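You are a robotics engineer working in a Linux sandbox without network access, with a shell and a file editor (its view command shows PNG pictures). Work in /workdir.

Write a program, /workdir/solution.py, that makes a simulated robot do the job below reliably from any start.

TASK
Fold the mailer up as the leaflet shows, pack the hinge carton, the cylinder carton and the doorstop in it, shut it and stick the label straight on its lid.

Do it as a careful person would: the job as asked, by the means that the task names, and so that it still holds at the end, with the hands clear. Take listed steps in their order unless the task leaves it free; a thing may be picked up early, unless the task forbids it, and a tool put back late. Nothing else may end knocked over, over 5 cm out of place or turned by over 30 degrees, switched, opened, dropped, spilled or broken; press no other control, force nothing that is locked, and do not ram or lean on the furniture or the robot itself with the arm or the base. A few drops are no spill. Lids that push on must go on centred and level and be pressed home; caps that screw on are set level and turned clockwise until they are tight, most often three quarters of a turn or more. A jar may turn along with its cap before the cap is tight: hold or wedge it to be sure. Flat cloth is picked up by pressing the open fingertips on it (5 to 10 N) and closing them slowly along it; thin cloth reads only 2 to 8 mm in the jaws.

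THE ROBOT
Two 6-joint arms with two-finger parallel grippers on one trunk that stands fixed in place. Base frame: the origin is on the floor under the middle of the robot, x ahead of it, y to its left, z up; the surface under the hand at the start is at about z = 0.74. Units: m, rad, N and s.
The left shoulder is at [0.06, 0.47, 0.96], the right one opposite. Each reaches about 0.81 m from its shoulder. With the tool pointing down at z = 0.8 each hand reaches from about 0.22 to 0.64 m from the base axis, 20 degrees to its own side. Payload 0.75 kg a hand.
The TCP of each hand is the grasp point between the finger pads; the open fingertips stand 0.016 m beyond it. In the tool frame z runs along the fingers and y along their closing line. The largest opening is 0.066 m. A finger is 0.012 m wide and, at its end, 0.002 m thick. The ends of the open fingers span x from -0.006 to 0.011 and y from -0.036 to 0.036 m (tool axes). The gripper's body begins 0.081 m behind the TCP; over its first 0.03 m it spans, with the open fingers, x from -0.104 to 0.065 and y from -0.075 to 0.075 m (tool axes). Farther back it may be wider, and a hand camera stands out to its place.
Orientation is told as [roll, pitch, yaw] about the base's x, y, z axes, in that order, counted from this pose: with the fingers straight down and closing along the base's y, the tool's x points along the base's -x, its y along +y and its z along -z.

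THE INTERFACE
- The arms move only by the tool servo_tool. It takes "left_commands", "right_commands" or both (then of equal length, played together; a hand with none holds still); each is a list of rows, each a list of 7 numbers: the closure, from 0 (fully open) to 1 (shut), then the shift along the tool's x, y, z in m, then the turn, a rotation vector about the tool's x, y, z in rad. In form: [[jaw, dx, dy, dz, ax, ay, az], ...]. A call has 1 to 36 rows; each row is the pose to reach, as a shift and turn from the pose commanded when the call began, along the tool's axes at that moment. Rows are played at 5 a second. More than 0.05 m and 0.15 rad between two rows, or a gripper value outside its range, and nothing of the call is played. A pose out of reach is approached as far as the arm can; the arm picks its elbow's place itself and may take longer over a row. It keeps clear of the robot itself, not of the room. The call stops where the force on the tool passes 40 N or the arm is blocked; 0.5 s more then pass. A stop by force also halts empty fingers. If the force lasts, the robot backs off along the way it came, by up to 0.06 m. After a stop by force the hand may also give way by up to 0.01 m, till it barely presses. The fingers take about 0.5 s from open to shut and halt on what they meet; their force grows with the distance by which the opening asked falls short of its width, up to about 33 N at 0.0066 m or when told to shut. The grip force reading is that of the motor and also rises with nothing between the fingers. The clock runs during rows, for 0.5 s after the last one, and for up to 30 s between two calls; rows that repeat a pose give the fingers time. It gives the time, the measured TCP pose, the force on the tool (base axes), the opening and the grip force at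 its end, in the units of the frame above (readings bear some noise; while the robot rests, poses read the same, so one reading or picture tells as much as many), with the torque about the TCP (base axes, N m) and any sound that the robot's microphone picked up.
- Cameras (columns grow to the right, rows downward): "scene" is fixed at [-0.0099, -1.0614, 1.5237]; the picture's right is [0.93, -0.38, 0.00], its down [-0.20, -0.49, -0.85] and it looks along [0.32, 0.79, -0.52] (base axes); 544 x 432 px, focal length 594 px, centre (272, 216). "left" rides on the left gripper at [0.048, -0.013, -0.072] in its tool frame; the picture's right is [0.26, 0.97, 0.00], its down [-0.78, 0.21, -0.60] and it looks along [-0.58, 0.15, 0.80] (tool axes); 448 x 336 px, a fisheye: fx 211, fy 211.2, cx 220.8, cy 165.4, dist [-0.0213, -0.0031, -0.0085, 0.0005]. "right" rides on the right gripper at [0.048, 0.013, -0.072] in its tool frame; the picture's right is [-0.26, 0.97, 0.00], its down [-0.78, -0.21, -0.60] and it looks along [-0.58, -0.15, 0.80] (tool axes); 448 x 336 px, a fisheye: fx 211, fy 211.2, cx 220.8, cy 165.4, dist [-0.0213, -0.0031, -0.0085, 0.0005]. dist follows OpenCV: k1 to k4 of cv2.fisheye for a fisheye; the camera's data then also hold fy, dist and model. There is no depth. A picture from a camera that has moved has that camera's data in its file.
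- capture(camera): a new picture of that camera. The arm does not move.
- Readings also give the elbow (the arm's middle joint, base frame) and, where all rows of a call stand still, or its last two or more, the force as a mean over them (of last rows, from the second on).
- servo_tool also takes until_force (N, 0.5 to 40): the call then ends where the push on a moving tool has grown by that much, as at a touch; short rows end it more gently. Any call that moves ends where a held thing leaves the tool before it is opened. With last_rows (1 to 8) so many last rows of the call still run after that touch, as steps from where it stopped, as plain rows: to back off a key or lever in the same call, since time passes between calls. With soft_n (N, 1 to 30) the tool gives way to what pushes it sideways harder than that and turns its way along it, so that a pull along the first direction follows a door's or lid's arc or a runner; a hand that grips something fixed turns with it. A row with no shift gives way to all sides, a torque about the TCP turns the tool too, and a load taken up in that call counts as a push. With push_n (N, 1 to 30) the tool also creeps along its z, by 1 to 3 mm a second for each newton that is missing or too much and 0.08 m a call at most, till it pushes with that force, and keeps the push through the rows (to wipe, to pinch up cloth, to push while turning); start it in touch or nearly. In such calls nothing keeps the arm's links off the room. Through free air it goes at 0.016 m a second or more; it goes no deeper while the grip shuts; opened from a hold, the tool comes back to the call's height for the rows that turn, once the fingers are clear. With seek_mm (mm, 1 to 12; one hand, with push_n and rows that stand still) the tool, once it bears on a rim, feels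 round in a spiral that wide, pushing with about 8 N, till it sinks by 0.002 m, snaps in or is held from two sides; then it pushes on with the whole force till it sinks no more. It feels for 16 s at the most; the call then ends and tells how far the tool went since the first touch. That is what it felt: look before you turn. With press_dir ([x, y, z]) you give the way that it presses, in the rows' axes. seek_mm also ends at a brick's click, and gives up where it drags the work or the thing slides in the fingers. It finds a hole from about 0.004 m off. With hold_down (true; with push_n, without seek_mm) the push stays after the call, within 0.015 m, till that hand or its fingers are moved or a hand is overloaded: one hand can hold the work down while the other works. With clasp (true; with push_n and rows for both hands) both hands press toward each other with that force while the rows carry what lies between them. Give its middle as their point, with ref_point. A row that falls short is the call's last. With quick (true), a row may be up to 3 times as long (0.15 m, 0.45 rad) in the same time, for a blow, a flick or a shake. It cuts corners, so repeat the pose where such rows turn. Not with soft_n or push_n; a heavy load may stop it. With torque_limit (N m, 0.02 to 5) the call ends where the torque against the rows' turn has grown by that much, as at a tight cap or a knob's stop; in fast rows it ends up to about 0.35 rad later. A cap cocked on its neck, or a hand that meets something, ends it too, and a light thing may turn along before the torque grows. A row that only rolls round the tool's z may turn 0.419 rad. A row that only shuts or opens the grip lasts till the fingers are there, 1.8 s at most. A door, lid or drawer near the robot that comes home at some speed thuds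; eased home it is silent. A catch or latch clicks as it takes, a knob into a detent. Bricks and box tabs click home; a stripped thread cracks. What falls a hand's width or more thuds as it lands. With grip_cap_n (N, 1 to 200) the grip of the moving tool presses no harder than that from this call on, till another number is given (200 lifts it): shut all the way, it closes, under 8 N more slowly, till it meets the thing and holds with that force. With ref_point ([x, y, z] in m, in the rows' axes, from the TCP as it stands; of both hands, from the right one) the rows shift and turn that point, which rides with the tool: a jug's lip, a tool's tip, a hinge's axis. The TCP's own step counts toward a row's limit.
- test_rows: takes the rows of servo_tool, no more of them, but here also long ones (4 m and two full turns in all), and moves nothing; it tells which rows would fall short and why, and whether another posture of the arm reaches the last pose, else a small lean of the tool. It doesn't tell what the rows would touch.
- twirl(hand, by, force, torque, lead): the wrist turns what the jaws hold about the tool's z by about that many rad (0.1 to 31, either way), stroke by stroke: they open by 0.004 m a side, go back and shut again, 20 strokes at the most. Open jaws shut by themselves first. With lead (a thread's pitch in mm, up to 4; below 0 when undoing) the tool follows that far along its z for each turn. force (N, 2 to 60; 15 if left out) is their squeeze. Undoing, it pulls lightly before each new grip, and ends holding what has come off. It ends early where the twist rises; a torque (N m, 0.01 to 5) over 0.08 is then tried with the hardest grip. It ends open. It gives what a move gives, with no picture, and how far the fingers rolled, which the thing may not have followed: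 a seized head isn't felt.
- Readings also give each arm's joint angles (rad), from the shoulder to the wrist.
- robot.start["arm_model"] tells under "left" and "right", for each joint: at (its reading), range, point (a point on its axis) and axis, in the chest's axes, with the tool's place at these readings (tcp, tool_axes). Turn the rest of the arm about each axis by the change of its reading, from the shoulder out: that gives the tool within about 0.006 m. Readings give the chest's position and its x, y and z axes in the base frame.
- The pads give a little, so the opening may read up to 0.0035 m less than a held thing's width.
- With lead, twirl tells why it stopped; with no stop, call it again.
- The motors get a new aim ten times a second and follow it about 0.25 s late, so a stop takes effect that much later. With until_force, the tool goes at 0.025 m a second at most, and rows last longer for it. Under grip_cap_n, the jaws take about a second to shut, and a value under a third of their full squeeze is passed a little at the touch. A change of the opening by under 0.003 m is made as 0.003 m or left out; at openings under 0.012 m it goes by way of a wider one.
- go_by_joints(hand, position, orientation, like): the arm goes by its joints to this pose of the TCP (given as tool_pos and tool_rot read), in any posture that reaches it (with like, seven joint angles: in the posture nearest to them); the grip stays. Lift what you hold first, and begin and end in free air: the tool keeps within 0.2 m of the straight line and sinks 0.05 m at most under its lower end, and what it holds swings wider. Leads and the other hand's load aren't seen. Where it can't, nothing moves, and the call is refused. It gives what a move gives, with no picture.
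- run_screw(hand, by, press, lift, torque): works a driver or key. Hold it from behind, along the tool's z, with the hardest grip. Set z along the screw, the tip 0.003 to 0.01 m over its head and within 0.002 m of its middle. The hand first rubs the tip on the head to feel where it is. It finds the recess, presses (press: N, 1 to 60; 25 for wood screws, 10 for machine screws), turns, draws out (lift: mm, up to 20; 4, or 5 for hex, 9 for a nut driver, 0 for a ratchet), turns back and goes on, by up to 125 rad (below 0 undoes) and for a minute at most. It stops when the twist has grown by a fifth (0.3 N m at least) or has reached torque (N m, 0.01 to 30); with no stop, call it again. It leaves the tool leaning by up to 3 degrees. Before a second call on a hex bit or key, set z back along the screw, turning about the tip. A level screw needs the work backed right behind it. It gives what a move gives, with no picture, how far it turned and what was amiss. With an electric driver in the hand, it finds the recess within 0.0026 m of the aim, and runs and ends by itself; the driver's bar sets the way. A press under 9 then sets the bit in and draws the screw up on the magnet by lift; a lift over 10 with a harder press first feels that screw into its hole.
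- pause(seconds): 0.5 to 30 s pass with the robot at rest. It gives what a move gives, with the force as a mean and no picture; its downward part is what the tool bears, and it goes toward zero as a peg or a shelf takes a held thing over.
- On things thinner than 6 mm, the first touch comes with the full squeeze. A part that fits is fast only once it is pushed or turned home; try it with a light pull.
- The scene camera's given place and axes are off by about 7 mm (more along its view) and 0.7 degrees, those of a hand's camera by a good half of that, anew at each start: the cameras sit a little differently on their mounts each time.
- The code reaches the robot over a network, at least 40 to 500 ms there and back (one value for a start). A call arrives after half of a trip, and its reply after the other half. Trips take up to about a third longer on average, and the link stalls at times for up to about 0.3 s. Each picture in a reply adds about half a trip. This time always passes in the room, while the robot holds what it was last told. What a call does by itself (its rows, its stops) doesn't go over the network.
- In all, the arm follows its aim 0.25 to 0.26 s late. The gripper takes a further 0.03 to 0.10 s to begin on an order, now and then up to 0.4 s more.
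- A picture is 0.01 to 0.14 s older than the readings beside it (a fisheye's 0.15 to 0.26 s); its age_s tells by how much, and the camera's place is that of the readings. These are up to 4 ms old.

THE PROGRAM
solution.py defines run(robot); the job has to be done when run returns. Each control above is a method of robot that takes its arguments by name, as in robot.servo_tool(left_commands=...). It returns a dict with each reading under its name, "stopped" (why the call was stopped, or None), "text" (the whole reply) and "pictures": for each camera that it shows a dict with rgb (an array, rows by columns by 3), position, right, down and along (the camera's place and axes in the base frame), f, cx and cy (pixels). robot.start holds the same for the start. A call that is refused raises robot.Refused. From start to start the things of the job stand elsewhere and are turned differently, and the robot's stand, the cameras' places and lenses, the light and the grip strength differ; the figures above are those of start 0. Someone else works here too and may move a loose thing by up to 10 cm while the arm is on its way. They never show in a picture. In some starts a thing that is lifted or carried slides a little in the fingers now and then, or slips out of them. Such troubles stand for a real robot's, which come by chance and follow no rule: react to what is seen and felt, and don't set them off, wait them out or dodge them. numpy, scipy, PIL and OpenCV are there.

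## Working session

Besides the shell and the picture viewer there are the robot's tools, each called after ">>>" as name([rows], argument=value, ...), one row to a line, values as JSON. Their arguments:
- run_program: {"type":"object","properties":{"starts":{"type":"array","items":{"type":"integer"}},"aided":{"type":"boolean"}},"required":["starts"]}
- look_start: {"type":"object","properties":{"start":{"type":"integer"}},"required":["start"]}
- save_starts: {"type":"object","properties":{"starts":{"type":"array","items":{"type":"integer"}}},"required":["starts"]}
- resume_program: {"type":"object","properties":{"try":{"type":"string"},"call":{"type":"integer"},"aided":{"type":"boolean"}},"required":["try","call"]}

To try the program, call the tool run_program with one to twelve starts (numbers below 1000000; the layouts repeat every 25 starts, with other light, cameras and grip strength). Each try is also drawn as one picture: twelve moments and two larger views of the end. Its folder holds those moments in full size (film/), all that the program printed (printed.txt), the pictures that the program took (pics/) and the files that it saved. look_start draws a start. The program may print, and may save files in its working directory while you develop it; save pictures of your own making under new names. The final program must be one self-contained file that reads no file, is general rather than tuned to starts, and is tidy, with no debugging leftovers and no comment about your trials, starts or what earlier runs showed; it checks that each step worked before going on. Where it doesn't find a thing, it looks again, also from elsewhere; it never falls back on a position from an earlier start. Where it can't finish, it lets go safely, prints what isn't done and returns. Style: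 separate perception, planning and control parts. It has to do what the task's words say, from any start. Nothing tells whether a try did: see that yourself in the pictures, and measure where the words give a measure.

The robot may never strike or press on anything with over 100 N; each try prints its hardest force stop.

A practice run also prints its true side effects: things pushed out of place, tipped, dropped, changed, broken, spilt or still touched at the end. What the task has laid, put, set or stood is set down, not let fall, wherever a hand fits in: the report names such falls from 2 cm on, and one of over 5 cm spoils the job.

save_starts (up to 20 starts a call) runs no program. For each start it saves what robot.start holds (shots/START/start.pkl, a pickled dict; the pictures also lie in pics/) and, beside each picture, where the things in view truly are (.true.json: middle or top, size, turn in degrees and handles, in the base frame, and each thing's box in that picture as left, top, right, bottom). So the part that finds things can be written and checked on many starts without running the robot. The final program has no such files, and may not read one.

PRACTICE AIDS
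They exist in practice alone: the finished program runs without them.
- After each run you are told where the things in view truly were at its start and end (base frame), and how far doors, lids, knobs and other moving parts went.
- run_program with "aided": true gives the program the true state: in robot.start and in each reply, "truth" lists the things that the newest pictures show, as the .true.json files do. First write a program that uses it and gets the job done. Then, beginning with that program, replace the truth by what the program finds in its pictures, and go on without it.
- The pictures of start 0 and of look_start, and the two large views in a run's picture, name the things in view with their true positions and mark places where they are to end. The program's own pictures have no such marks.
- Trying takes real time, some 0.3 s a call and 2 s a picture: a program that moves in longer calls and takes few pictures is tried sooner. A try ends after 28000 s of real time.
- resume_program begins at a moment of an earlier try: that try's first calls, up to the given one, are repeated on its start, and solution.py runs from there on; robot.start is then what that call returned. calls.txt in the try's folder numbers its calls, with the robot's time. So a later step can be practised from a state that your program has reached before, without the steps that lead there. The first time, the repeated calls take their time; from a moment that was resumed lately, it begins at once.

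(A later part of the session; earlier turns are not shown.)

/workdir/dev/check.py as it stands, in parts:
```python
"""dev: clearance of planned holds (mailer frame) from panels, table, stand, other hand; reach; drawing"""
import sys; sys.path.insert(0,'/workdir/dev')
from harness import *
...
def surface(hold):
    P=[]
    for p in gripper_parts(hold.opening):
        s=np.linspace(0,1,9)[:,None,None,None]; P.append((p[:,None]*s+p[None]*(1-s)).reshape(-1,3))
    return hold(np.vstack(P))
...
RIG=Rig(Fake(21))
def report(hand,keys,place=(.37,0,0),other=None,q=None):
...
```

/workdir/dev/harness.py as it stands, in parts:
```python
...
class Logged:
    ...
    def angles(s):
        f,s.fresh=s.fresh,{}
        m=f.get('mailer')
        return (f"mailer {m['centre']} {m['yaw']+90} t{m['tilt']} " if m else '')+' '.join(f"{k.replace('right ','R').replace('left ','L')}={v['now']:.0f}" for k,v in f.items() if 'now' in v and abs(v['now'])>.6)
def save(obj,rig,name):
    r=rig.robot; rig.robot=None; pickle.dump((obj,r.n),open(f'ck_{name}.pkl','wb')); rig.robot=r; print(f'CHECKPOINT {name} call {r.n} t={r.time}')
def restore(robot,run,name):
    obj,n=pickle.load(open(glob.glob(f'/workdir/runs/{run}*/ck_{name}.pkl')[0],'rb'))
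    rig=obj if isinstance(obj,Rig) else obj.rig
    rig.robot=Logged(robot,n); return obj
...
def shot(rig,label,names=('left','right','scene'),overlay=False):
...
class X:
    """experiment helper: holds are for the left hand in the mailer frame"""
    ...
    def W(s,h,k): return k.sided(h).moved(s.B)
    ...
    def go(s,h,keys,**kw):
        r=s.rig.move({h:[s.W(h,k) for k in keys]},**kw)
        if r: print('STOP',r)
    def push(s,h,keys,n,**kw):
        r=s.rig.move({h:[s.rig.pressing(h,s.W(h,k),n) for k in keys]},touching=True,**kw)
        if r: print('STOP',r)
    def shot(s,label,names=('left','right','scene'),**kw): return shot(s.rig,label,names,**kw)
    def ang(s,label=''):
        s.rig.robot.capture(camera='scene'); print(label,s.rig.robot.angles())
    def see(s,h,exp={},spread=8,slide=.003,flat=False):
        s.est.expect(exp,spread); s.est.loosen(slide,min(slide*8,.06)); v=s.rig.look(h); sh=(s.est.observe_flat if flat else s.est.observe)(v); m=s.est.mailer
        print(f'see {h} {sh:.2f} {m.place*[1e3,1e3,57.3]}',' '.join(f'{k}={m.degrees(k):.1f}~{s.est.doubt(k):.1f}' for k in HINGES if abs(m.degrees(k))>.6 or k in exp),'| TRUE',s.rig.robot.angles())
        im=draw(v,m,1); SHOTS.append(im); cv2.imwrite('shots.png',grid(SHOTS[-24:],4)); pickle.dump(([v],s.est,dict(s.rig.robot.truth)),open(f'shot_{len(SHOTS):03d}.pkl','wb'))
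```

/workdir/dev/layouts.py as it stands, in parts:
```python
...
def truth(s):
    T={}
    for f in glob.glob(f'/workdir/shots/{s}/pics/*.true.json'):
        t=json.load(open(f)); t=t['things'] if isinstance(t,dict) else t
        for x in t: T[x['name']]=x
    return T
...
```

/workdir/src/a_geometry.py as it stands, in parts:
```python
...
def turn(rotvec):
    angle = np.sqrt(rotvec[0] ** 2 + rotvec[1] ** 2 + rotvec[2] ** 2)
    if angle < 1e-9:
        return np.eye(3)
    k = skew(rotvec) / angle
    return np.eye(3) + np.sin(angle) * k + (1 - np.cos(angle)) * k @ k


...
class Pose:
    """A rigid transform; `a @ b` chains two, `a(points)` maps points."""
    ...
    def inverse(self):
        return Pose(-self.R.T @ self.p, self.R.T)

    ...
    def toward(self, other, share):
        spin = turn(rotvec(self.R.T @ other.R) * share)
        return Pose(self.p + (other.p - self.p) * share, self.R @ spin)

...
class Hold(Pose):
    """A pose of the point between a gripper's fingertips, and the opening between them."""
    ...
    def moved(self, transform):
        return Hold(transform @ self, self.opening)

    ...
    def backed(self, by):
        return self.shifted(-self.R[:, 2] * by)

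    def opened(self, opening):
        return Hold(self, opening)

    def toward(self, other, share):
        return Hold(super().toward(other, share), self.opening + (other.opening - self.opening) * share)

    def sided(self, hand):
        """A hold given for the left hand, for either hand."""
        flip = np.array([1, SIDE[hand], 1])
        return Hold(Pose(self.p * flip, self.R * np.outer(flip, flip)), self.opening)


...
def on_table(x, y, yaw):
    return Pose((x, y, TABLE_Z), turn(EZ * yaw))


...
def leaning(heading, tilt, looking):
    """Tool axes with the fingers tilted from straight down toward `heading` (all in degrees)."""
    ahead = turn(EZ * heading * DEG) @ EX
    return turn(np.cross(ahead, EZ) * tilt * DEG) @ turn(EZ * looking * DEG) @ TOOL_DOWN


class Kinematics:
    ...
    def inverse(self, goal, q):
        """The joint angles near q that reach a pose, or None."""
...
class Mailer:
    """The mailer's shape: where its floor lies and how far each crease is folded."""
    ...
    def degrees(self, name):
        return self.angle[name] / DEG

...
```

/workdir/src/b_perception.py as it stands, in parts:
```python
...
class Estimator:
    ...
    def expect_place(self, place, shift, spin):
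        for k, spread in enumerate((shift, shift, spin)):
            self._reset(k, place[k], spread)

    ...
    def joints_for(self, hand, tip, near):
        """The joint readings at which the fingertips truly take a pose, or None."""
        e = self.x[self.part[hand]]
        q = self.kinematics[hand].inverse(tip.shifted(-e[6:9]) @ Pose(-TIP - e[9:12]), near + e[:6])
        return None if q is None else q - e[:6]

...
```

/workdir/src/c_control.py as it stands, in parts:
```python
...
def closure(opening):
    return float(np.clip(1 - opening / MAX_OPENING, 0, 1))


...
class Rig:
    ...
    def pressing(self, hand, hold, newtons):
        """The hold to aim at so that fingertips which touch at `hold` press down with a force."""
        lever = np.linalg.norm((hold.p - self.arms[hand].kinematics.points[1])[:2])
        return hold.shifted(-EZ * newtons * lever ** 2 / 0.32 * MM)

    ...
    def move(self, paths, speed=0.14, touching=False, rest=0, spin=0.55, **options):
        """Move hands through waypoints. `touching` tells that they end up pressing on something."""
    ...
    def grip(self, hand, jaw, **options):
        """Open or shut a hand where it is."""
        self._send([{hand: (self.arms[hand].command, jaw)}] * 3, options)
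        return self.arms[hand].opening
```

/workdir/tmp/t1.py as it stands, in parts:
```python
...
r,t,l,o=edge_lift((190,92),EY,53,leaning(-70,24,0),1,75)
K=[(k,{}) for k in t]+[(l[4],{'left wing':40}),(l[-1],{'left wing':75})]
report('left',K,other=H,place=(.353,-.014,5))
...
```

>>> resume_program(try="007_start21", call=16, aided=true)

```text
start 21: the program ran to its end; ended at 114 s after 54 calls; force stops 0; side effects: none; picture: runs/023_start21/film.png
truly, at the start (base frame, m): mailer middle [0.353, -0.014, 0.741], turned -85.0 degrees; hinge carton middle [0.369, 0.321, 0.749], turned 62.0 degrees; mailer inside top [0.357, -0.014, 0.743], turned -85.0 degrees; cylinder carton middle [0.471, 0.327, 0.75], turned -37.0 degrees; doorstop middle [0.607, 0.208, 0.75], turned -28.0 degrees; label middle [0.446, -0.392, 0.815], turned -84.0 degrees; mailer right outer wall middle [0.365, -0.149, 0.741], turned to 0.0 degrees (shut 90.0, open 0.0); mailer right front ear middle [0.272, -0.149, 0.741], turned to -0.0 degrees (shut 90.0, open 0.0); mailer right wall top middle [0.368, -0.184, 0.741], turned to 0.0 degrees (shut 90.0, open 0.0); mailer front wall middle [0.26, -0.023, 0.741], turned to 0.0 degrees (shut 90.0, open 0.0); mailer right back ear middle [0.455, -0.133, 0.741], turned to 0.0 degrees (shut 90.0, open 0.0); mailer right inner wall middle [0.371, -0.218, 0.741], turned to 0.0 degrees (shut 90.0, open 0.0); mailer back wall middle [0.445, -0.006, 0.741], turned to -0.0 degrees (shut 90.0, open 0.0); mailer left outer wall middle [0.341, 0.12, 0.741], turned to 0.0 degrees (shut 90.0, open 0.0); mailer left front ear middle [0.25, 0.104, 0.741], turned to -0.0 degrees (shut 90.0, open 0.0); mailer right lid wing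 middle [0.547, -0.113, 0.741], turned to 0.0 degrees (shut 90.0, open 0.0)
truly, at the end (base frame, m): mailer middle [0.316, 0.011, 0.742], turned -80.0 degrees; hinge carton middle [0.369, 0.321, 0.749], turned 62.0 degrees; mailer inside top [0.32, 0.012, 0.743], turned -80.0 degrees; cylinder carton middle [0.471, 0.327, 0.75], turned -37.0 degrees; doorstop middle [0.607, 0.208, 0.75], turned -28.0 degrees; label middle [0.446, -0.392, 0.815], turned -84.0 degrees; mailer right back ear middle [0.428, -0.099, 0.745], turned to 6.5 degrees (shut 90.0, open 0.0); mailer right outer wall middle [0.339, -0.122, 0.742], turned to 0.0 degrees (shut 90.0, open 0.0); mailer right wall top middle [0.345, -0.156, 0.742], turned to 0.0 degrees (shut 90.0, open 0.0); mailer right inner wall middle [0.351, -0.19, 0.742], turned to 0.0 degrees (shut 90.0, open 0.0); mailer right lid wing middle [0.518, -0.071, 0.742], turned to 0.1 degrees (shut 90.0, open 0.0); mailer left inner wall middle [0.281, 0.212, 0.742], turned to -0.0 degrees (shut 90.0, open 0.0); mailer left wall top middle [0.287, 0.178, 0.742], turned to -0.0 degrees (shut 90.0, open 0.0); mailer left outer wall middle [0.293, 0.144, 0.742], turned to 0.0 degrees (shut 90.0, open 0.0); mailer left back ear middle [0.385, 0.152, 0.745], turned to 8.0 degrees (shut 90.0, open 0.0); mailer back wall middle [0.408, 0.027, 0.741], turned to 0.0 degrees (shut 90.0, open 0.0)
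truly, parts that move: mailer right outer wall turns from 90 (shut) to 0 (open) degrees: 0 at the start, 0 to 0 on the way, 0 at the end; mailer right front ear turns from 90 (shut) to 0 (open) degrees: -0 at the start, -0 to 3.2 on the way, 2.8 at the end; mailer right wall top turns from 90 (shut) to 0 (open) degrees: 0 at the start, 0 to 0 on the way, 0 at the end; mailer front wall turns from 90 (shut) to 0 (open) degrees: 0 at the start, -0.1 to 0 on the way, -0 at the end; mailer right back ear turns from 90 (shut) to 0 (open) degrees: 0 at the start, 0 to 6.7 on the way, 6.5 at the end; mailer right inner wall turns from 90 (shut) to 0 (open) degrees: 0 at the start, 0 to 0 on the way, 0 at the end; mailer back wall turns from 90 (shut) to 0 (open) degrees: -0 at the start, -0 to -0 on the way, 0 at the end; mailer left outer wall turns from 90 (shut) to 0 (open) degrees: 0 at the start, 0 to 0 on the way, 0 at the end
see left 0.79 [355.2 -13.5   4.6]  | TRUE mailer [0.353, -0.014, 0.741] 5.0 t0 
[302.2   6.6  11.7]
see left 0.78 [316.9   3.9  10. ]  | TRUE mailer [0.314, 0.0, 0.742] 10.0 t0 
CHECKPOINT j1 call 25 t=34.5
see left 0.90 [322.2   2.1  10.3]  | TRUE mailer [0.314, 0.0, 0.742] 10.0 t0 
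wing cap 3 a0 0 edge [190.6 143.4   1.3] [190.9  78.    9.4]
pressed [190.4 143.1   0. ] [190.9  77.3   3.4] [-12.9   9.3  13.3]
shut 0.0638 [190.6 143.2  -0.5] [190.9  79.5   2.1]
the left arm cannot reach [0.5 0.1 0.7]
CHECKPOINT j2 call 35 t=54.0
see left 0.92 [319.   -1.6   9.4]  | TRUE mailer [0.313, -0.003, 0.742] 9.0 t0 
back ear cap 3 a0 -1 edge [ 86.8 155.2   0.6] [86.9 89.8  8.6]
pressed [ 87.1 154.3   0.5] [87.4 88.6  4.8] [-9.8 10.  14.3]
shut 0.0642 [ 87.8 154.1   0.4] [88.  90.   4.1]
[ 87.4 131.   25.9] [87.5 96.8  4.6] o40.3 Fz3
top mailer [0.314, -0.009, 0.742] 8.0 t0 Lback ear=10
after mailer [0.318, -0.019, 0.742] 8.0 t0 Lback ear=8
see right 0.71 [318.3 -13.3   8.9]  | TRUE mailer [0.318, -0.019, 0.742] 8.0 t0 Lback ear=8
front ear cap 3 a0 0 edge [ -85.7 -160.1    1.7] [-85.1 -94.6   9.3]
pressed [ -85.4 -160.2    1.8] [-84.6 -94.4   4.6] [ -7.1 -20.6  24.6]
shut 0.0631 [ -83.2 -154.1    2.2] [-83.  -91.1   5.1]
[ -85.3 -130.5   24.2] [ -85.4 -103.5    7.5] o31.7 Fz3
top mailer [0.316, -0.017, 0.742] 9.0 t0 Rfront ear=3 Lback ear=8
after mailer [0.317, -0.006, 0.742] 8.0 t0 Rfront ear=3 Lback ear=8
see right 0.83 [323.4   2.3   8.7]  | TRUE mailer [0.317, -0.006, 0.742] 8.0 t0 Lback ear=8
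back ear cap 2 a0 1 edge [  86.7 -155.     1. ] [ 86.8 -89.6   9. ]
pressed [  87.6 -154.7    0.8] [ 88.1 -88.8   3.2] [ -9.6 -11.   10.9]
shut 0.0593 [  91.  -151.4    1.9] [ 91.2 -92.2   4. ]
[  87.  -128.1   18.9] [  87.1 -102.5    5.6] o28.9 Fz2
top mailer [0.315, -0.002, 0.742] 9.0 t0 Rback ear=7
after mailer [0.316, 0.011, 0.742] 10.0 t0 Rback ear=6 Lback ear=8
```

```bash
cd /workdir/runs && f=$(ls -d 0* | tail -1)/printed.txt; head -c -1900 $f | cut -c1-170
```

```text
(no output)
```

```bash
cd /workdir
cat > src/d_planning.py <<'EOF'
# ======================================================================================
# Planning
# ======================================================================================
# Strokes are laid out for the left hand, in the mailer's frame, in mm and degrees.

def at(point, axes, opening=66.0, finger=0):
    """The hold that puts one fingertip (+1 or -1 along the tool's y), or their middle, at a point."""
    middle = np.asarray(point, float) - axes[:, 1] * finger * opening / 2
    return Hold(Pose(middle * MM, axes), opening * MM)


def on_panel(name, angles, pose, opening):
    """A hold that rides on a panel, given as if the blank lay flat."""
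    shape = Mailer((0, 0, 0), {hinge: angles.get(hinge, 0) * DEG for hinge in HINGES})
    return Hold(shape.base.inverse() @ shape.frame[name] @ pose, opening * MM)


class Flap:
    """A flap with a level crease, worked by a hand whose jaws close across that crease."""

    def __init__(self, crease, outward, length, looking):
        self.crease, self.outward, self.length, self.looking = np.array([*crease, 0.0]), outward, length, looking
        self.finger = int(np.sign(self.axes(0)[:, 1] @ outward))

    def axes(self, tilt, forward=0):
        return turn(np.cross(EZ, self.outward) * tilt * DEG) @ leaning(0, forward, self.looking)

    def point(self, radius, angle, behind=1.4):
        """A point at or `behind` the middle of the card when the flap is folded up by `angle`."""
        c, s = np.cos(angle * DEG), np.sin(angle * DEG)
        return self.crease + self.outward * (radius * c + behind * s) + EZ * (1.4 + radius * s - behind * c)

    def outer_finger(self, point, tilt, opening=66.0):
        return at(point, self.axes(tilt), opening, self.finger)

    def prise(self, forward, top):
        """One finger on the table at the flap's edge, one on the card behind its crease; then rock."""
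        corner = EZ * 5 * np.sin(forward * DEG)
        anchor = self.crease + self.outward * (self.length - 65) + EZ * 2.8

        def edge(gap, z):
            return at(self.point(self.length + gap, 0) + EZ * z + corner, self.axes(7, forward), 66, self.finger)

        def rocked(angle):
            span = self.point(self.length + 1, angle) - anchor
            tilt = -np.arctan2(span[2], span @ self.outward) / DEG
            return at(anchor + corner, self.axes(tilt, forward), np.linalg.norm(span), -self.finger)

        return ([edge(12, 70), edge(8, 8)], [edge(5, -1), edge(-1, -1)],
                [rocked(angle) for angle in np.linspace(0, top, 8)])

    def scoop(self, tilt, opening):
        """Slide the outer finger along the table under the raised edge."""
        return [self.outer_finger(self.point(self.length + gap, 0) + EZ * z, tilt, opening)
                for gap, z in ((14, 45), (12, 8), (7, -0.5), (-6, -0.5))]


def wing_pinch(back, lid, wing, opening=0.0):
    pose = Pose(np.array([190, 119, 1.4]) * MM, leaning(-90, 90, 0))
    return on_panel("left wing", {"back": back, "lid": lid, "left wing": wing}, pose, opening)


def back_wall_keys(over, bend):
    back = np.r_[np.arange(0, over - 4, 8), over]
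    lid = np.interp(back, (0, 60, 100, over), (0, 0, -12, bend))
    wing = np.interp(back, (0, 20, 100, 170), (45, 45, -10, -15))
    return list(zip(back, lid, wing))


def inner_wall_hold(z):
    return at((0, 212, z), leaning(-90, 8, 90))
EOF
cat > tmp/c1.py <<'EOF'
import sys; sys.path.insert(0,'/workdir/dev')
from check import *
F=Flap((190,92),EY,53,0)
print(F.finger, F.axes(45)[:,2])
for fwd in (0,15,25):
  for place in ((.33,0,0),(.32,0,10)):
    a,b,c=F.prise(fwd,33); print(fwd,place); report('left',[(k,{}) for k in (c[0],c[-1])],place)
H=inner_wall_hold(3).sided('right')
report('left',[(k,{}) for k in F.scoop(45,30)[2:]]+[(wing_pinch(*k),{'back':k[0],'lid':k[1],'left wing':k[2]}) for k in back_wall_keys(168,-60)[::3]],(.32,0,10),H)
EOF
python tmp/c1.py
```

```text
1 [ 0.  -0.7 -0.7]
0 (0.33, 0, 0)
[190.  113.    1.4]    o66 z -0/ 78 st 285 q3 0.77 q4 0.0 q5 1.25 q6 0.6  lid:f-+0 Lwing:f++1
[190.  109.   16.2]    o64 z  2/ 61 st 285 NOIK  lid:f--0
0 (0.32, 0, 10)
[190.  113.    1.4]    o66 z -0/ 78 st 248 q3 1.18 q4 0.0 q5 1.04 q6 0.8  lid:f-+0 Lwing:f++1
[190.  109.   16.2]    o64 z  2/ 61 st 256 NOIK  lid:f--0
15 (0.33, 0, 0)
[190.  113.    2.7]    o66 z -0/ 61 st 259 q3 1.16 q4 -0.2 q5 0.85 q6 0.8  lid:f-+0 Lwing:f++1
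[190.  109.   17.5]    o64 z  2/ 52 st 259 NOIK  lid:f-+0
15 (0.32, 0, 10)
[190.  113.    2.7]    o66 z -0/ 61 st 223 q3 1.41 q4 -0.3 q5 0.76 q6 1.1  lid:f-+0 Lwing:f++1
[190.  109.   17.5]    o64 z  2/ 52 st 231 q3 0.79 q4 -0.5 q5 1.48 q6 1.0  lid:f-+0
25 (0.33, 0, 0)
[190.  113.    3.5]    o66 z -0/ 48 st 245 q3 1.33 q4 -0.4 q5 0.65 q6 1.1  lid:f-+0 Lwing:f++1
[190.  109.   18.3]    o64 z  2/ 44 st 245 q3 0.78 q4 -0.6 q5 1.32 q6 1.0  lid:f-+0
25 (0.32, 0, 10)
[190.  113.    3.5]    o66 z -0/ 48 st 209 q3 1.53 q4 -0.6 q5 0.64 q6 1.4  lid:f-+0 Lwing:f++1
[190.  109.   18.3]    o64 z  2/ 44 st 216 q3 1.01 q4 -0.6 q5 1.32 q6 1.2  lid:f-+0
[190.  141.4  10.1]    o30 z -2/ 16 st 232 q3 1.76 q4 1.3 q5 0.68 q6 -0.6 oth226 Lwing:f++5
[190.  128.4  10.1]    o30 z -2/ 16 st 234 q3 1.72 q4 1.3 q5 0.67 q6 -0.6 oth217 Lwing:f+-2
[190.  111.1  20.5]    o 0 z 19/ 26 st 237 q3 1.69 q4 1.3 q5 0.66 q6 -0.5 oth212 Lwing:f+-1 Lwing:f--1
[171.5 112.   70.3]    o 0 z 58/ 58 st 196 q3 2.00 q4 2.0 q5 0.47 q6 -1.4 oth208 Lwing:f+-1 Lwing:f--1
[138.8 116.3 104.7]    o 0 z 61/ 61 st 156 q3 2.23 q4 2.5 q5 0.96 q6 -2.2 oth210 Lwing:f--1 Lwing:f+-1
[101.  118.6 123.8]    o 0 z 64/ 64 st 132 q3 2.26 q4 2.3 q5 1.32 q6 -2.6 oth262 Lwing:f--1 Lwing:f+-1
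[ 63.8 118.8 129. ]    o 0 z 66/ 66 st 103 q3 2.18 q4 2.0 q5 1.45 q6 -2.8 oth284 Lwing:f--1 Lwing:f+-1
[ 30.8 118.5 121.6]    o 0 z 61/ 61 st  81 q3 2.23 q4 2.0 q5 1.46 q6 -3.0 oth278 Lwing:f+-1 Lwing:f--1
[  4.  118.3 103.8]    o 0 z 44/ 44 st  54 NOIK oth270 Lwing:f+-1 Lwing:f--1
[-13.9 118.1  78.8]    o 0 z 20/ 20 st  33 NOIK oth262 Lwing:f+-1 Lwing:f--1
```

```bash
cd /workdir && cat > tmp/c1.py <<'EOF'
import sys; sys.path.insert(0,'/workdir/dev')
from check import *
def margin(hand,holds,place):
    B=on_table(place[0],place[1],place[2]*DEG); q=RIG.arms[hand].q; prev=RIG.estimator.tip(hand,q); Q=[]; lim=RIG.arms[hand].kinematics.limits
    for h in holds:
        g=B@h
        for s in np.linspace(0,1,6)[1:]:
            q=RIG.estimator.joints_for(hand,Pose.toward(prev,g,s),q)
            if q is None: return 'NOIK'
        prev=g; Q.append(q)
    Q=np.array(Q); return f"q3min {Q[:,2].min():.2f} |q5|min {abs(Q[:,4]).min():.2f} q4 {Q[:,3].min():.2f}..{Q[:,3].max():.2f} q6 {Q[:,5].min():.2f}..{Q[:,5].max():.2f} z {min(surface(h)[:,2].min() for h in holds[2:])*1e3:.0f}"
print(RIG.arms['left'].kinematics.limits.T)
def wp(back,lid,wing,psi):
    pose = Pose(np.array([190, 119, 1.4]) * MM, turn(EZ*psi*DEG)@leaning(-90, 90, 0))
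    return on_panel("left wing", {"back": back, "lid": lid, "left wing": wing}, pose, 0)
for psi in (0,10,20):
 for w in (-15,-30):
  for place in ((.33,0,0),(.33,0,5),(.33,0,-5),(.33,-.04,0)):
    back=np.r_[np.arange(0,164,8),168]; lid=np.interp(back,(0,60,100,168),(0,0,-12,-65)); wing=np.interp(back,(0,20,100,170),(45,45,-10,w))
    print(psi,w,place,margin('left',[wp(*k,psi) for k in zip(back,lid,wing)],place))
EOF
python tmp/c1.py
```

```text
[[-3.1 -1.8  0.  -3.1 -1.8 -3.1]
 [ 3.1  1.2  3.1  3.1  2.2  3.1]]
0 -15 (0.33, 0, 0) NOIK
0 -15 (0.33, 0, 5) NOIK
0 -15 (0.33, 0, -5) q3min 1.15 |q5|min 0.63 q4 0.96..2.01 q6 -2.98..-0.22 z 20
0 -15 (0.33, -0.04, 0) q3min 1.22 |q5|min 0.51 q4 1.01..2.22 q6 -3.02..-0.18 z 20
0 -30 (0.33, 0, 0) q3min 1.33 |q5|min 0.56 q4 1.04..2.14 q6 -2.85..-0.29 z 26
0 -30 (0.33, 0, 5) q3min 1.49 |q5|min 0.51 q4 1.14..2.29 q6 -2.92..-0.36 z 26
0 -30 (0.33, 0, -5) q3min 1.15 |q5|min 0.63 q4 0.96..2.01 q6 -2.78..-0.22 z 26
0 -30 (0.33, -0.04, 0) q3min 1.22 |q5|min 0.51 q4 1.01..2.22 q6 -2.79..-0.18 z 26
10 -15 (0.33, 0, 0) NOIK
10 -15 (0.33, 0, 5) NOIK
10 -15 (0.33, 0, -5) q3min 1.37 |q5|min 0.52 q4 1.14..2.26 q6 -3.02..-0.40 z 4
10 -15 (0.33, -0.04, 0) NOIK
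10 -30 (0.33, 0, 0) q3min 1.52 |q5|min 0.46 q4 1.26..2.40 q6 -2.88..-0.49 z 11
10 -30 (0.33, 0, 5) q3min 1.66 |q5|min 0.42 q4 1.41..2.57 q6 -2.96..-0.60 z 11
10 -30 (0.33, 0, -5) q3min 1.37 |q5|min 0.52 q4 1.14..2.26 q6 -2.80..-0.40 z 11
10 -30 (0.33, -0.04, 0) q3min 1.42 |q5|min 0.40 q4 1.20..2.49 q6 -2.83..-0.36 z 11
20 -15 (0.33, 0, 0) NOIK
20 -15 (0.33, 0, 5) NOIK
20 -15 (0.33, 0, -5) q3min 1.54 |q5|min 0.45 q4 1.47..2.53 q6 -3.03..-0.71 z -17
20 -15 (0.33, -0.04, 0) NOIK
20 -30 (0.33, 0, 0) q3min 1.62 |q5|min 0.41 q4 1.55..2.69 q6 -2.89..-0.86 z -6
20 -30 (0.33, 0, 5) q3min 1.74 |q5|min 0.39 q4 1.61..2.85 q6 -2.98..-1.05 z -6
20 -30 (0.33, 0, -5) q3min 1.49 |q5|min 0.45 q4 1.47..2.53 q6 -2.80..-0.71 z -6
20 -30 (0.33, -0.04, 0) q3min 1.53 |q5|min 0.34 q4 1.60..2.78 q6 -2.83..-0.72 z -6
```

```bash
cd /workdir && sed -i 's/(45, 45, -10, -15))/(45, 45, -10, -30))/' src/d_planning.py && cat > solution.py <<'EOF'
import sys; sys.path.insert(0,'/workdir/dev')
from harness import *
def drag(rig,x,h,goal):
    k=lambda z:at((0,40,z),leaning(0,0,-45))
    x.go(h,[k(80)]); x.see(h,slide=.01,flat=True); x.go(h,[k(10)]); x.push(h,[k(2.8)],12,speed=.03)
    G=on_table(*goal); rig.move({h:[rig.pressing(h,k(2.8).sided(h).moved(G),12)]},speed=.06,touching=True)
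    now=rig.tip(h)@k(2.8).sided(h).inverse(); x.est.expect_place([*now.p[:2],np.arctan2(now.R[1,0],now.R[0,0])],.005,.05)
    x.go(h,[k(80)]); x.see(h,slide=.01,flat=True)
def prise(rig,x,h,F,fwd,top,cap=3):
    near,touch,rock=F.prise(fwd,top); f=F.finger
    x.go(h,near[:1]); x.see(h,slide=.005,flat=False); x.go(h,near[1:],speed=.08); x.go(h,touch,speed=.02,touching=True); print('edge',x.at(h,f))
    x.push(h,[rock[0].opened(.066)],11,speed=.03); print('pressed',x.at(h,f),x.at(h,-f),rig.arms[h].force)
    rig.grip(h,closure(.056),grip_cap_n=cap); print('shut',rig.arms[h].opening,x.at(h,f),x.at(h,-f))
    x.push(h,[k.opened(.056) for k in rock[1:]],11,speed=.2,spin=.5); print(x.at(h,f),x.at(h,-f),rig.arms[h].opening); x.ang('top')
    x.go(h,[rock[-1].opened(.066).backed(.025),near[0]],grip_cap_n=200); x.ang('after')
def run(robot):
    rig=restore(robot,'007','cal'); x=X(rig); L,R='left','right'
    rig.move({h:[x.W(h,at((40,230,130),leaning(0,0,0)))] for h in HANDS})
    drag(rig,x,L,(.315,0.0,-1*DEG))
    x.go(R,[inner_wall_hold(70)]); x.see(R,slide=.004); x.go(R,[inner_wall_hold(12)]); x.push(R,[inner_wall_hold(7.4)],10,speed=.03)
    save(rig,rig,'held')
    F=Flap((190,92),EY,53,0)
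    prise(rig,x,L,F,25,35)
    save(rig,rig,'prised')
    s=F.scoop(45,30); x.go(L,s[:2]); x.go(L,s[2:],speed=.03,touching=True); print(x.at(L,1)); x.shot('in',('left',))
    x.go(L,[F.outer_finger(F.point(r,a),45,30) for r,a in ((47,15),(46,28),(40,38),(27,44))],speed=.04); x.shot('up',('left',))
    x.go(L,[wing_pinch(0,0,45)],speed=.04,rest=2); x.shot('pinched',('left',))
    if rig.arms[L].opening<.001: return
    save(rig,rig,'pinched')
    K=back_wall_keys(168,-65)
    for a,b in ((1,12),(12,17),(17,20),(20,99)):
        x.go(L,[wing_pinch(*k) for k in K[a:b]],speed=.08); x.shot(f'back {K[:b][-1][0]}',('scene',))
    x.go(L,[wing_pinch(*k) for k in ((150,-55,-25),(120,-40,-15),(88,-28,-5))],speed=.08); x.shot('ret',('scene',))
    k=wing_pinch(88,-28,-5,.04); x.go(L,[k],rest=1); x.go(L,[k.backed(.05)]); x.shot('free')
    save(rig,rig,'back')
EOF
```

```text
(no output)
```

>>> resume_program(try="007_start21", call=16, aided=true)

```text
start 21: the program ran to its end; ended at 77 s after 44 calls; force stops 0; side effects: order box left dust is still touched; picture: runs/024_start21/film.png
truly, at the start (base frame, m): mailer middle [0.353, -0.014, 0.741], turned -85.0 degrees; hinge carton middle [0.369, 0.321, 0.749], turned 62.0 degrees; mailer inside top [0.357, -0.014, 0.743], turned -85.0 degrees; cylinder carton middle [0.471, 0.327, 0.75], turned -37.0 degrees; doorstop middle [0.607, 0.208, 0.75], turned -28.0 degrees; label middle [0.446, -0.392, 0.815], turned -84.0 degrees; mailer right outer wall middle [0.365, -0.149, 0.741], turned to 0.0 degrees (shut 90.0, open 0.0); mailer right front ear middle [0.272, -0.149, 0.741], turned to -0.0 degrees (shut 90.0, open 0.0); mailer right wall top middle [0.368, -0.184, 0.741], turned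 to 0.0 degrees (shut 90.0, open 0.0); mailer front wall middle [0.26, -0.023, 0.741], turned to 0.0 degrees (shut 90.0, open 0.0); mailer right back ear middle [0.455, -0.133, 0.741], turned to 0.0 degrees (shut 90.0, open 0.0); mailer right inner wall middle [0.371, -0.218, 0.741], turned to 0.0 degrees (shut 90.0, open 0.0); mailer back wall middle [0.445, -0.006, 0.741], turned to -0.0 degrees (shut 90.0, open 0.0); mailer left outer wall middle [0.341, 0.12, 0.741], turned to 0.0 degrees (shut 90.0, open 0.0); mailer left front ear middle [0.25, 0.104, 0.741], turned to -0.0 degrees (shut 90.0, open 0.0); mailer right lid wing middle [0.547, -0.113, 0.741], turned to 0.0 degrees (shut 90.0, open 0.0)
truly, at the end (base frame, m): mailer middle [0.341, 0.025, 0.753], turned -75.0 degrees; hinge carton middle [0.369, 0.321, 0.749], turned 62.0 degrees; mailer inside top [0.345, 0.026, 0.754], turned -75.0 degrees; cylinder carton middle [0.471, 0.327, 0.75], turned -37.0 degrees; doorstop middle [0.607, 0.208, 0.75], turned -28.0 degrees; label middle [0.446, -0.392, 0.815], turned -84.0 degrees; mailer left lid wing middle [0.429, 0.169, 0.864], turned to -12.3 degrees (shut 90.0, open 0.0); mailer right inner wall middle [0.395, -0.172, 0.751], turned to -1.5 degrees (shut 90.0, open 0.0); mailer left back ear middle [0.379, 0.167, 0.784], turned to -1.1 degrees (shut 90.0, open 0.0); mailer right wall top middle [0.386, -0.139, 0.753], turned to -1.5 degrees (shut 90.0, open 0.0); mailer right outer wall middle [0.377, -0.105, 0.753], turned to -1.3 degrees (shut 90.0, open 0.0); mailer right front ear middle [0.287, -0.122, 0.746], turned to 1.0 degrees (shut 90.0, open 0.0); mailer lid middle [0.454, 0.057, 0.867], turned to -8.6 degrees (shut 90.0, open 0.0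); mailer back wall middle [0.412, 0.045, 0.787], turned to 61.7 degrees (shut 90.0, open 0.0); mailer tuck flap middle [0.498, 0.07, 0.942], turned to 1.1 degrees (shut 90.0, open 0.0); mailer left outer wall middle [0.306, 0.155, 0.751], turned to 0.6 degrees (shut 90.0, open 0.0)
truly, parts that move: mailer right outer wall turns from 90 (shut) to 0 (open) degrees: 0 at the start, -4.2 to 2 on the way, -1.3 at the end; mailer right front ear turns from 90 (shut) to 0 (open) degrees: -0 at the start, -0 to 1.8 on the way, 1 at the end; mailer right wall top turns from 90 (shut) to 0 (open) degrees: 0 at the start, -1.5 to 2.7 on the way, -1.5 at the end; mailer front wall turns from 90 (shut) to 0 (open) degrees: 0 at the start, 0 to 0 on the way, 0 at the end; mailer right back ear turns from 90 (shut) to 0 (open) degrees: 0 at the start, -1.6 to 1.2 on the way, -1.1 at the end; mailer right inner wall turns from 90 (shut) to 0 (open) degrees: 0 at the start, -1.5 to 3.9 on the way, -1.5 at the end; mailer back wall turns from 90 (shut) to 0 (open) degrees: -0 at the start, -0.3 to 67.6 on the way, 61.7 at the end; mailer left outer wall turns from 90 (shut) to 0 (open) degrees: 0 at the start, -0.1 to 0.6 on the way, 0.6 at the end
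see left 0.79 [355.8 -13.7   4.9]  | TRUE mailer [0.353, -0.014, 0.741] 5.0 t0 
see left 0.82 [336.8  -3.8   5.1]  | TRUE mailer [0.333, -0.008, 0.742] 5.0 t0 
see right 0.79 [339.3  -4.8   5. ]  | TRUE mailer [0.333, -0.008, 0.742] 5.0 t0 
CHECKPOINT held call 28 t=37.5
see left 0.90 [343.3  -4.6   6.2]  | TRUE mailer [0.333, -0.008, 0.742] 5.0 t0 
edge [190.3 143.8   2.7]
pressed [192.  142.8   2.9] [192.1  76.9   6.1] [-12.4  11.1  14.2]
shut 0.0638 [192.  142.1   1.4] [192.2  78.4   4.2]
[193.5 132.4  30.5] [194.1  81.4   5.5] 0.0568
top mailer [0.336, -0.008, 0.742] 4.0 t0 Lwing=31
after mailer [0.337, -0.008, 0.742] 4.0 t0 Lwing=10
CHECKPOINT prised call 38 t=55.0
[192.6 139.8   1.3]
in | mailer [0.337, -0.007, 0.742] 4.0 t0 Lwing=10 | l:[192.6 129.4  11.8] Fz8 o29.6 r:[  -7.1 -210.9    5. ] Fz7 o65.9
up | mailer [0.343, -0.008, 0.751] 3.0 t4 Lwing=19 Rinner=1 Rtop=1 Router=2 Rfront ear=1 Rback ear=1 | l:[191.1 103.1  31.4] Fz4 o29.8 r:[  -7.1 -210.9    5. ] Fz7 o65.9
pinched | mailer [0.341, -0.007, 0.746] 3.0 t1 Lwing=41 Rinner=1 Rtop=1 Router=-1 lid=-1 Rfront ear=1 Rback ear=1 tuck=1 | l:[186.2 104.5  23.2] Fz4 o2.3 r:[  -6.3 -210.5    5. ] Fz6 o65.9
CHECKPOINT pinched call 45 t=62.8
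back 88 | mailer [0.321, -0.004, 0.752] 9.0 t4 Lwing=-4 Rinner=1 Rtop=1 Router=2 Rback ear=1 lid=15 Rfront ear=2 tuck=1 | l:[ 80.3 119.6 130.6] Fz5 o2.3 r:[  -6.8 -209.     5.2] Fz6 o65.9
back 128 | mailer [0.318, -0.007, 0.743] 9.0 t1 Lwing=-19 Router=1 lid=7 Rfront ear=1 tuck=1 | l:[ 35.9 121.4 123. ] Fz10 o2.1 r:[  -5.8 -210.9    5.2] Fz8 o65.9
back 152 | mailer [0.319, -0.008, 0.741] 9.0 t0 Lwing=-27 lid=-3 Rfront ear=1 Rwing=1 | l:[ 19.  118.5 117.7] Fz26 o2.1 r:[  -5.5 -212.2    5.1] Fz8 o65.9
back 168 | mailer [0.325, -0.01, 0.741] 8.0 t0 Lwing=-32 Lback ear=-1 Rback ear=-2 lid=-32 Rfront ear=1 | l:[ -2.8 111.3  97.7] Fz22 o2.1 r:[  -5.  -212.8    5.1] Fz5 o65.9
ret | mailer [0.323, -0.01, 0.755] 8.0 t3 Lwing=-9 Rinner=4 Rtop=3 Router=-4 Lback ear=-1 Rback ear=-1 lid=-8 Rfront ear=1 back=68 tuck=1 | l:[ 92.5 115.2 120.1] Fz2 o2.1 r:[  -5.2 -211.6    5.2] Fz6 o65.7
free | mailer [0.341, 0.025, 0.753] 15.0 t5 Lwing=-12 Rinner=-2 Lback ear=-1 Rtop=-2 Router=-1 Rfront ear=1 lid=-9 back=62 tuck=1 | l:[102.  166.4 115. ] Fz-8 o2.1 r:[  -5.  -208.1    6. ] Fz3 o65.9
CHECKPOINT back call 60 t=76.2
```

```bash
cd /workdir/runs && f=$(ls -d 0* | tail -1)/printed.txt; head -c -1900 $f | cut -c1-170
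```

```text
see left 0.79 [355.8 -13.7   4.9]  | TRUE mailer [0.353, -0.014, 0.741] 5.0 t0 
see left 0.82 [336.8  -3.8   5.1]  | TRUE mailer [0.333, -0.008, 0.742] 5.0 t0 
see right 0.79 [339.3  -4.8   5. ]  | TRUE mailer [0.333, -0.008, 0.742] 5.0 t0 
CHECKPOINT held call 28 t=37.5
see left 0.90 [343.3  -4.6   6.2]  | TRUE mailer [0.333, -0.008, 0.742] 5.0 t0 
edge [190.3 143.8   2.7]
pressed [192.  142.8   2.9] [192.1  76.9   6.1] [
```

View /workdir/runs/024_start21/shots.png

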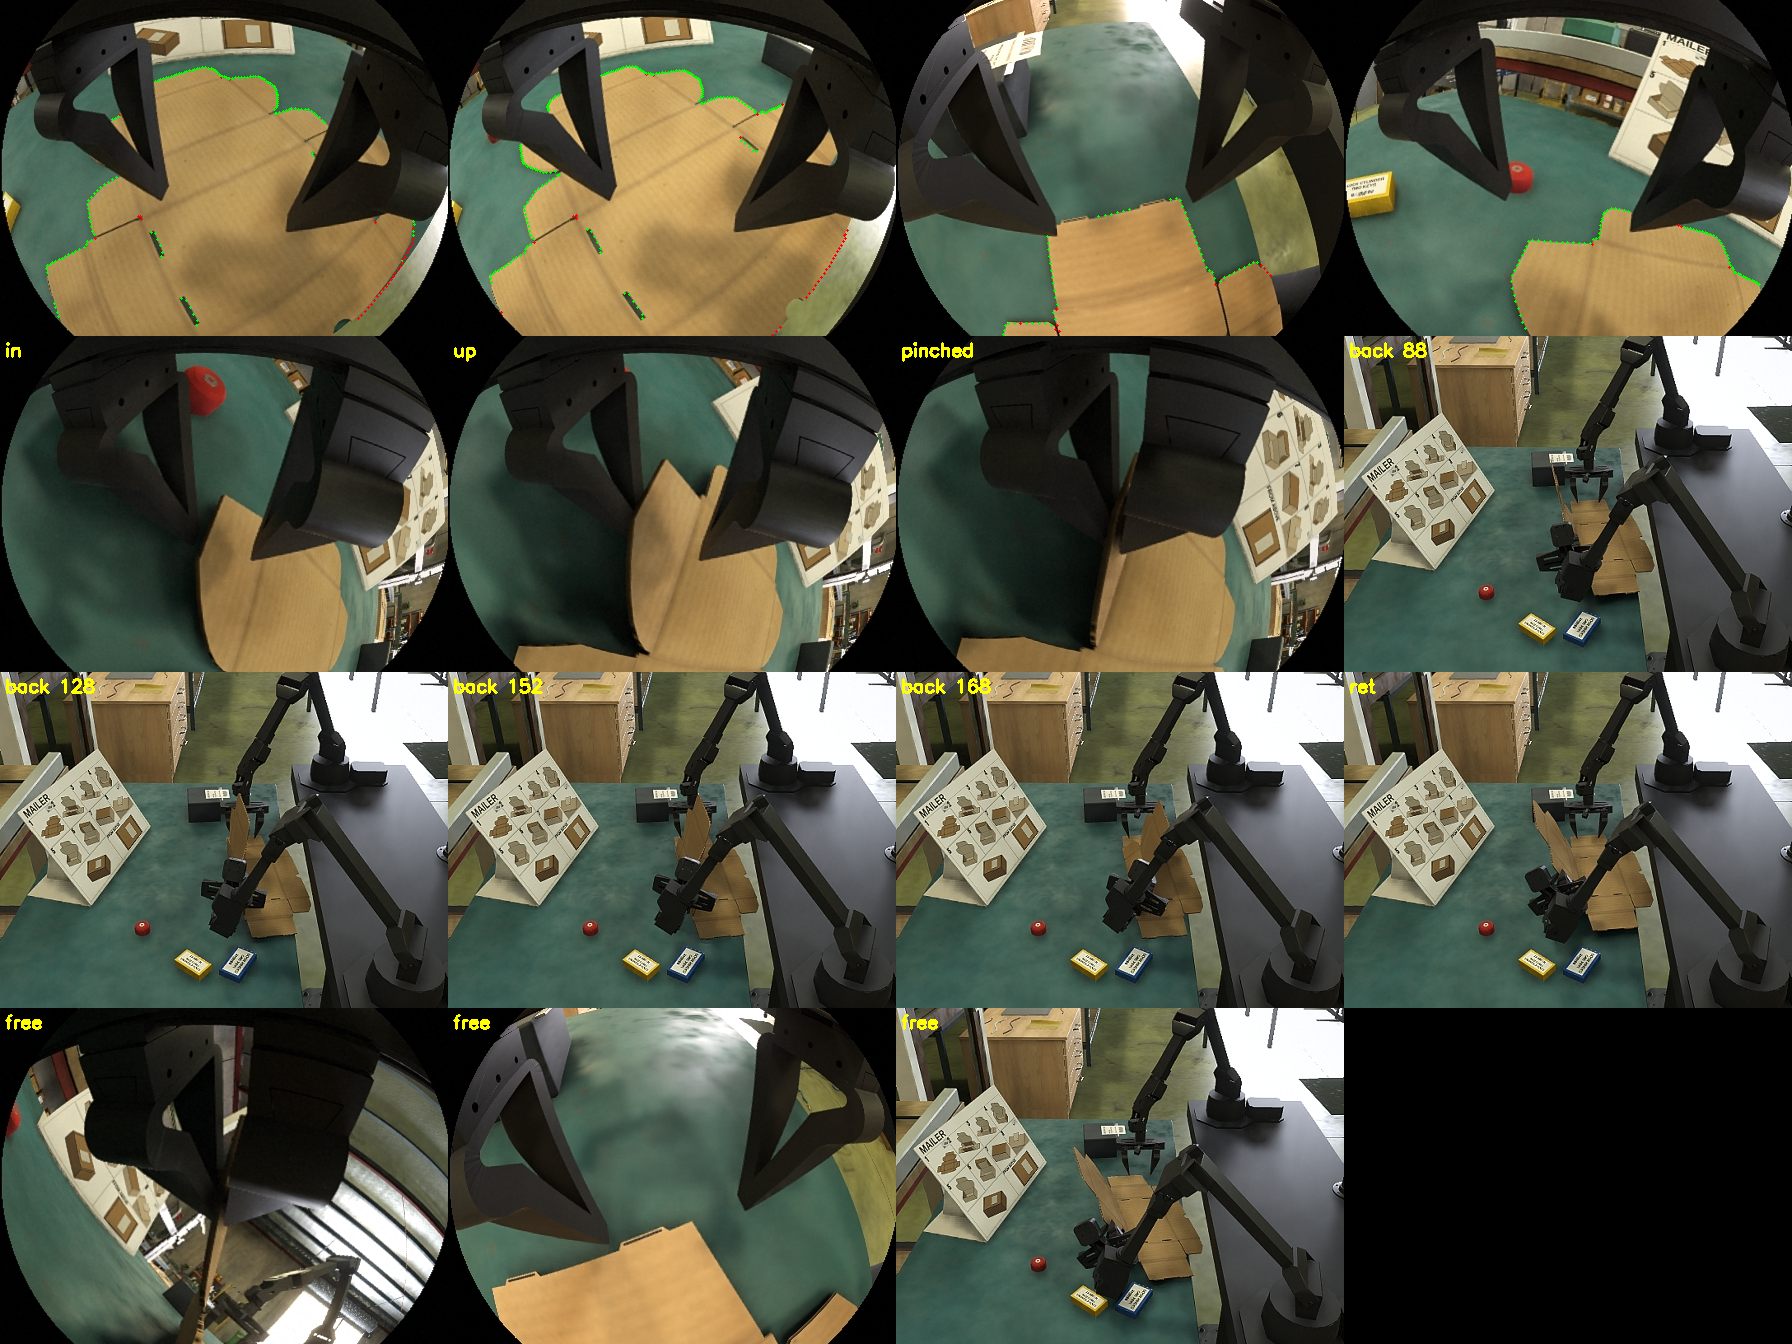

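```bash
cd /workdir
cat > solution.py <<'EOF'
import sys; sys.path.insert(0,'/workdir/dev')
from harness import *
def run(robot):
    rig=restore(robot,'024','back'); x=X(rig); L,R='left','right'
    k=rig.aim(L).opened(.05); rig.move({L:[k]},rest=1); rig.move({L:[k.backed(.06)]}); x.go(R,[inner_wall_hold(80)]); x.shot('free')
    x.go(L,[at((-20,150,170),leaning(0,0,-30))]); x.shot('look',('left',))
    m=rig.robot.truth['mailer']; x.est.expect_place([m['centre'][0]+.006,m['centre'][1]+.003,(m['yaw']+90)*DEG],.003,.02)
    x.go(R,[at((-20,-40,80),leaning(-90,30,-90))]); x.go(R,[at((-20,30,12),leaning(-90,30,-90))]) if 0 else None
    x.go(R,[at((-30,130,60),leaning(-90,30,-90))])
    x.go(R,[at((-30,130,12),leaning(-90,30,-90))]); x.push(R,[at((-30,130,3),leaning(-90,30,-90))],10,speed=.03)
    x.shot('held')
EOF
```

```text
(no output)
```

>>> resume_program(try="024_start21", call=60, aided=true)

```text
start 21: the program crashed; ended at 85 s after 8 calls; force stops 0; side effects: none; picture: runs/025_start21/film.png
truly, at the start (base frame, m): mailer middle [0.353, -0.014, 0.741], turned -85.0 degrees; hinge carton middle [0.369, 0.321, 0.749], turned 62.0 degrees; mailer inside top [0.357, -0.014, 0.743], turned -85.0 degrees; cylinder carton middle [0.471, 0.327, 0.75], turned -37.0 degrees; doorstop middle [0.607, 0.208, 0.75], turned -28.0 degrees; label middle [0.446, -0.392, 0.815], turned -84.0 degrees; mailer right outer wall middle [0.365, -0.149, 0.741], turned to 0.0 degrees (shut 90.0, open 0.0); mailer right front ear middle [0.272, -0.149, 0.741], turned to -0.0 degrees (shut 90.0, open 0.0); mailer right wall top middle [0.368, -0.184, 0.741], turned to 0.0 degrees (shut 90.0, open 0.0); mailer front wall middle [0.26, -0.023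, 0.741], turned to 0.0 degrees (shut 90.0, open 0.0); mailer right back ear middle [0.455, -0.133, 0.741], turned to 0.0 degrees (shut 90.0, open 0.0); mailer right inner wall middle [0.371, -0.218, 0.741], turned to 0.0 degrees (shut 90.0, open 0.0); mailer back wall middle [0.445, -0.006, 0.741], turned to -0.0 degrees (shut 90.0, open 0.0); mailer left outer wall middle [0.341, 0.12, 0.741], turned to 0.0 degrees (shut 90.0, open 0.0); mailer left front ear middle [0.25, 0.104, 0.741], turned to -0.0 degrees (shut 90.0, open 0.0); mailer right lid wing middle [0.547, -0.113, 0.741], turned to 0.0 degrees (shut 90.0, open 0.0)
truly, at the end (base frame, m): mailer middle [0.338, 0.025, 0.742], turned -73.0 degrees; hinge carton middle [0.369, 0.321, 0.749], turned 62.0 degrees; mailer inside top [0.342, 0.027, 0.743], turned -73.0 degrees; cylinder carton middle [0.471, 0.327, 0.75], turned -37.0 degrees; doorstop middle [0.607, 0.208, 0.75], turned -28.0 degrees; label middle [0.446, -0.392, 0.815], turned -84.0 degrees; mailer right inner wall middle [0.396, -0.17, 0.743], turned to 0.1 degrees (shut 90.0, open 0.0); mailer right wall top middle [0.386, -0.137, 0.742], turned to 0.2 degrees (shut 90.0, open 0.0); mailer left lid wing middle [0.431, 0.173, 0.843], turned to -7.1 degrees (shut 90.0, open 0.0); mailer right outer wall middle [0.376, -0.104, 0.742], turned to 0.5 degrees (shut 90.0, open 0.0); mailer right front ear middle [0.286, -0.123, 0.742], turned to 1.1 degrees (shut 90.0, open 0.0); mailer left back ear middle [0.375, 0.169, 0.768], turned to -1.1 degrees (shut 90.0, open 0.0); mailer left outer wall middle [0.299, 0.155, 0.742], turned to 0.1 degrees (shut 90.0, open 0.0); mailer right back ear middle [0.448, -0.075, 0.768], turned to -1.1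 degrees (shut 90.0, open 0.0); mailer lid middle [0.461, 0.062, 0.844], turned to -9.3 degrees (shut 90.0, open 0.0); mailer left wall top middle [0.29, 0.188, 0.742], turned to 0.2 degrees (shut 90.0, open 0.0)
truly, parts that move: mailer right outer wall turns from 90 (shut) to 0 (open) degrees: 0 at the start, -4.2 to 2 on the way, 0.5 at the end; mailer right front ear turns from 90 (shut) to 0 (open) degrees: -0 at the start, -0 to 1.8 on the way, 1.1 at the end; mailer right wall top turns from 90 (shut) to 0 (open) degrees: 0 at the start, -1.5 to 2.7 on the way, 0.2 at the end; mailer front wall turns from 90 (shut) to 0 (open) degrees: 0 at the start, 0 to 0 on the way, 0 at the end; mailer right back ear turns from 90 (shut) to 0 (open) degrees: 0 at the start, -1.6 to 1.2 on the way, -1.1 at the end; mailer right inner wall turns from 90 (shut) to 0 (open) degrees: 0 at the start, -1.5 to 3.9 on the way, 0.1 at the end; mailer back wall turns from 90 (shut) to 0 (open) degrees: -0 at the start, -0.3 to 67.6 on the way, 61.2 at the end; mailer left outer wall turns from 90 (shut) to 0 (open) degrees: 0 at the start, -0.1 to 0.6 on the way, 0.1 at the end
free | mailer [0.338, 0.025, 0.742] 17.0 t0 Lwing=-7 Lback ear=-1 Rfront ear=1 lid=-9 back=62 tuck=1 Rback ear=-1 | l:[106.4 227.2 114.7] Fz-7 o50.0 r:[  -2.1 -212.    78.8] Fz-6 o65.9
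look | mailer [0.338, 0.025, 0.742] 17.0 t0 Lwing=-7 Rfront ear=1 Lback ear=-1 Rback ear=-1 lid=-9 | l:[-19.8 150.4 170.5] Fz-1 o65.9 r:[  -0.9 -211.2   81.2] Fz-5 o65.9
Traceback (most recent call last):
  File "solution.py", line 8, in run
    x.go(R,[at((-20,-40,80),leaning(-90,30,-90))]); x.go(R,[at((-20,30,12),leaning(-90,30,-90))]) if 0 else None
    ~~~~^^^^^^^^^^^^^^^^^^^^^^^^^^^^^^^^^^^^^^^^^^
  File "/workdir/dev/harness.py", line 68, in go
    r=s.rig.move({h:[s.W(h,k) for k in keys]},**kw)
  File "/workdir/src/c_control.py", line 167, in move
    return self.play(tracks, rest, **options)
           ~~~~~~~~~^^^^^^^^^^^^^^^^^^^^^^^^^
  File "/workdir/src/c_control.py", line 127, in play
    raise Setback(f"the {hand} arm cannot reach {np.round(track[-1].p, 3)}")
sol.Setback: the right arm cannot reach [0.3 0.1 0.8]
```

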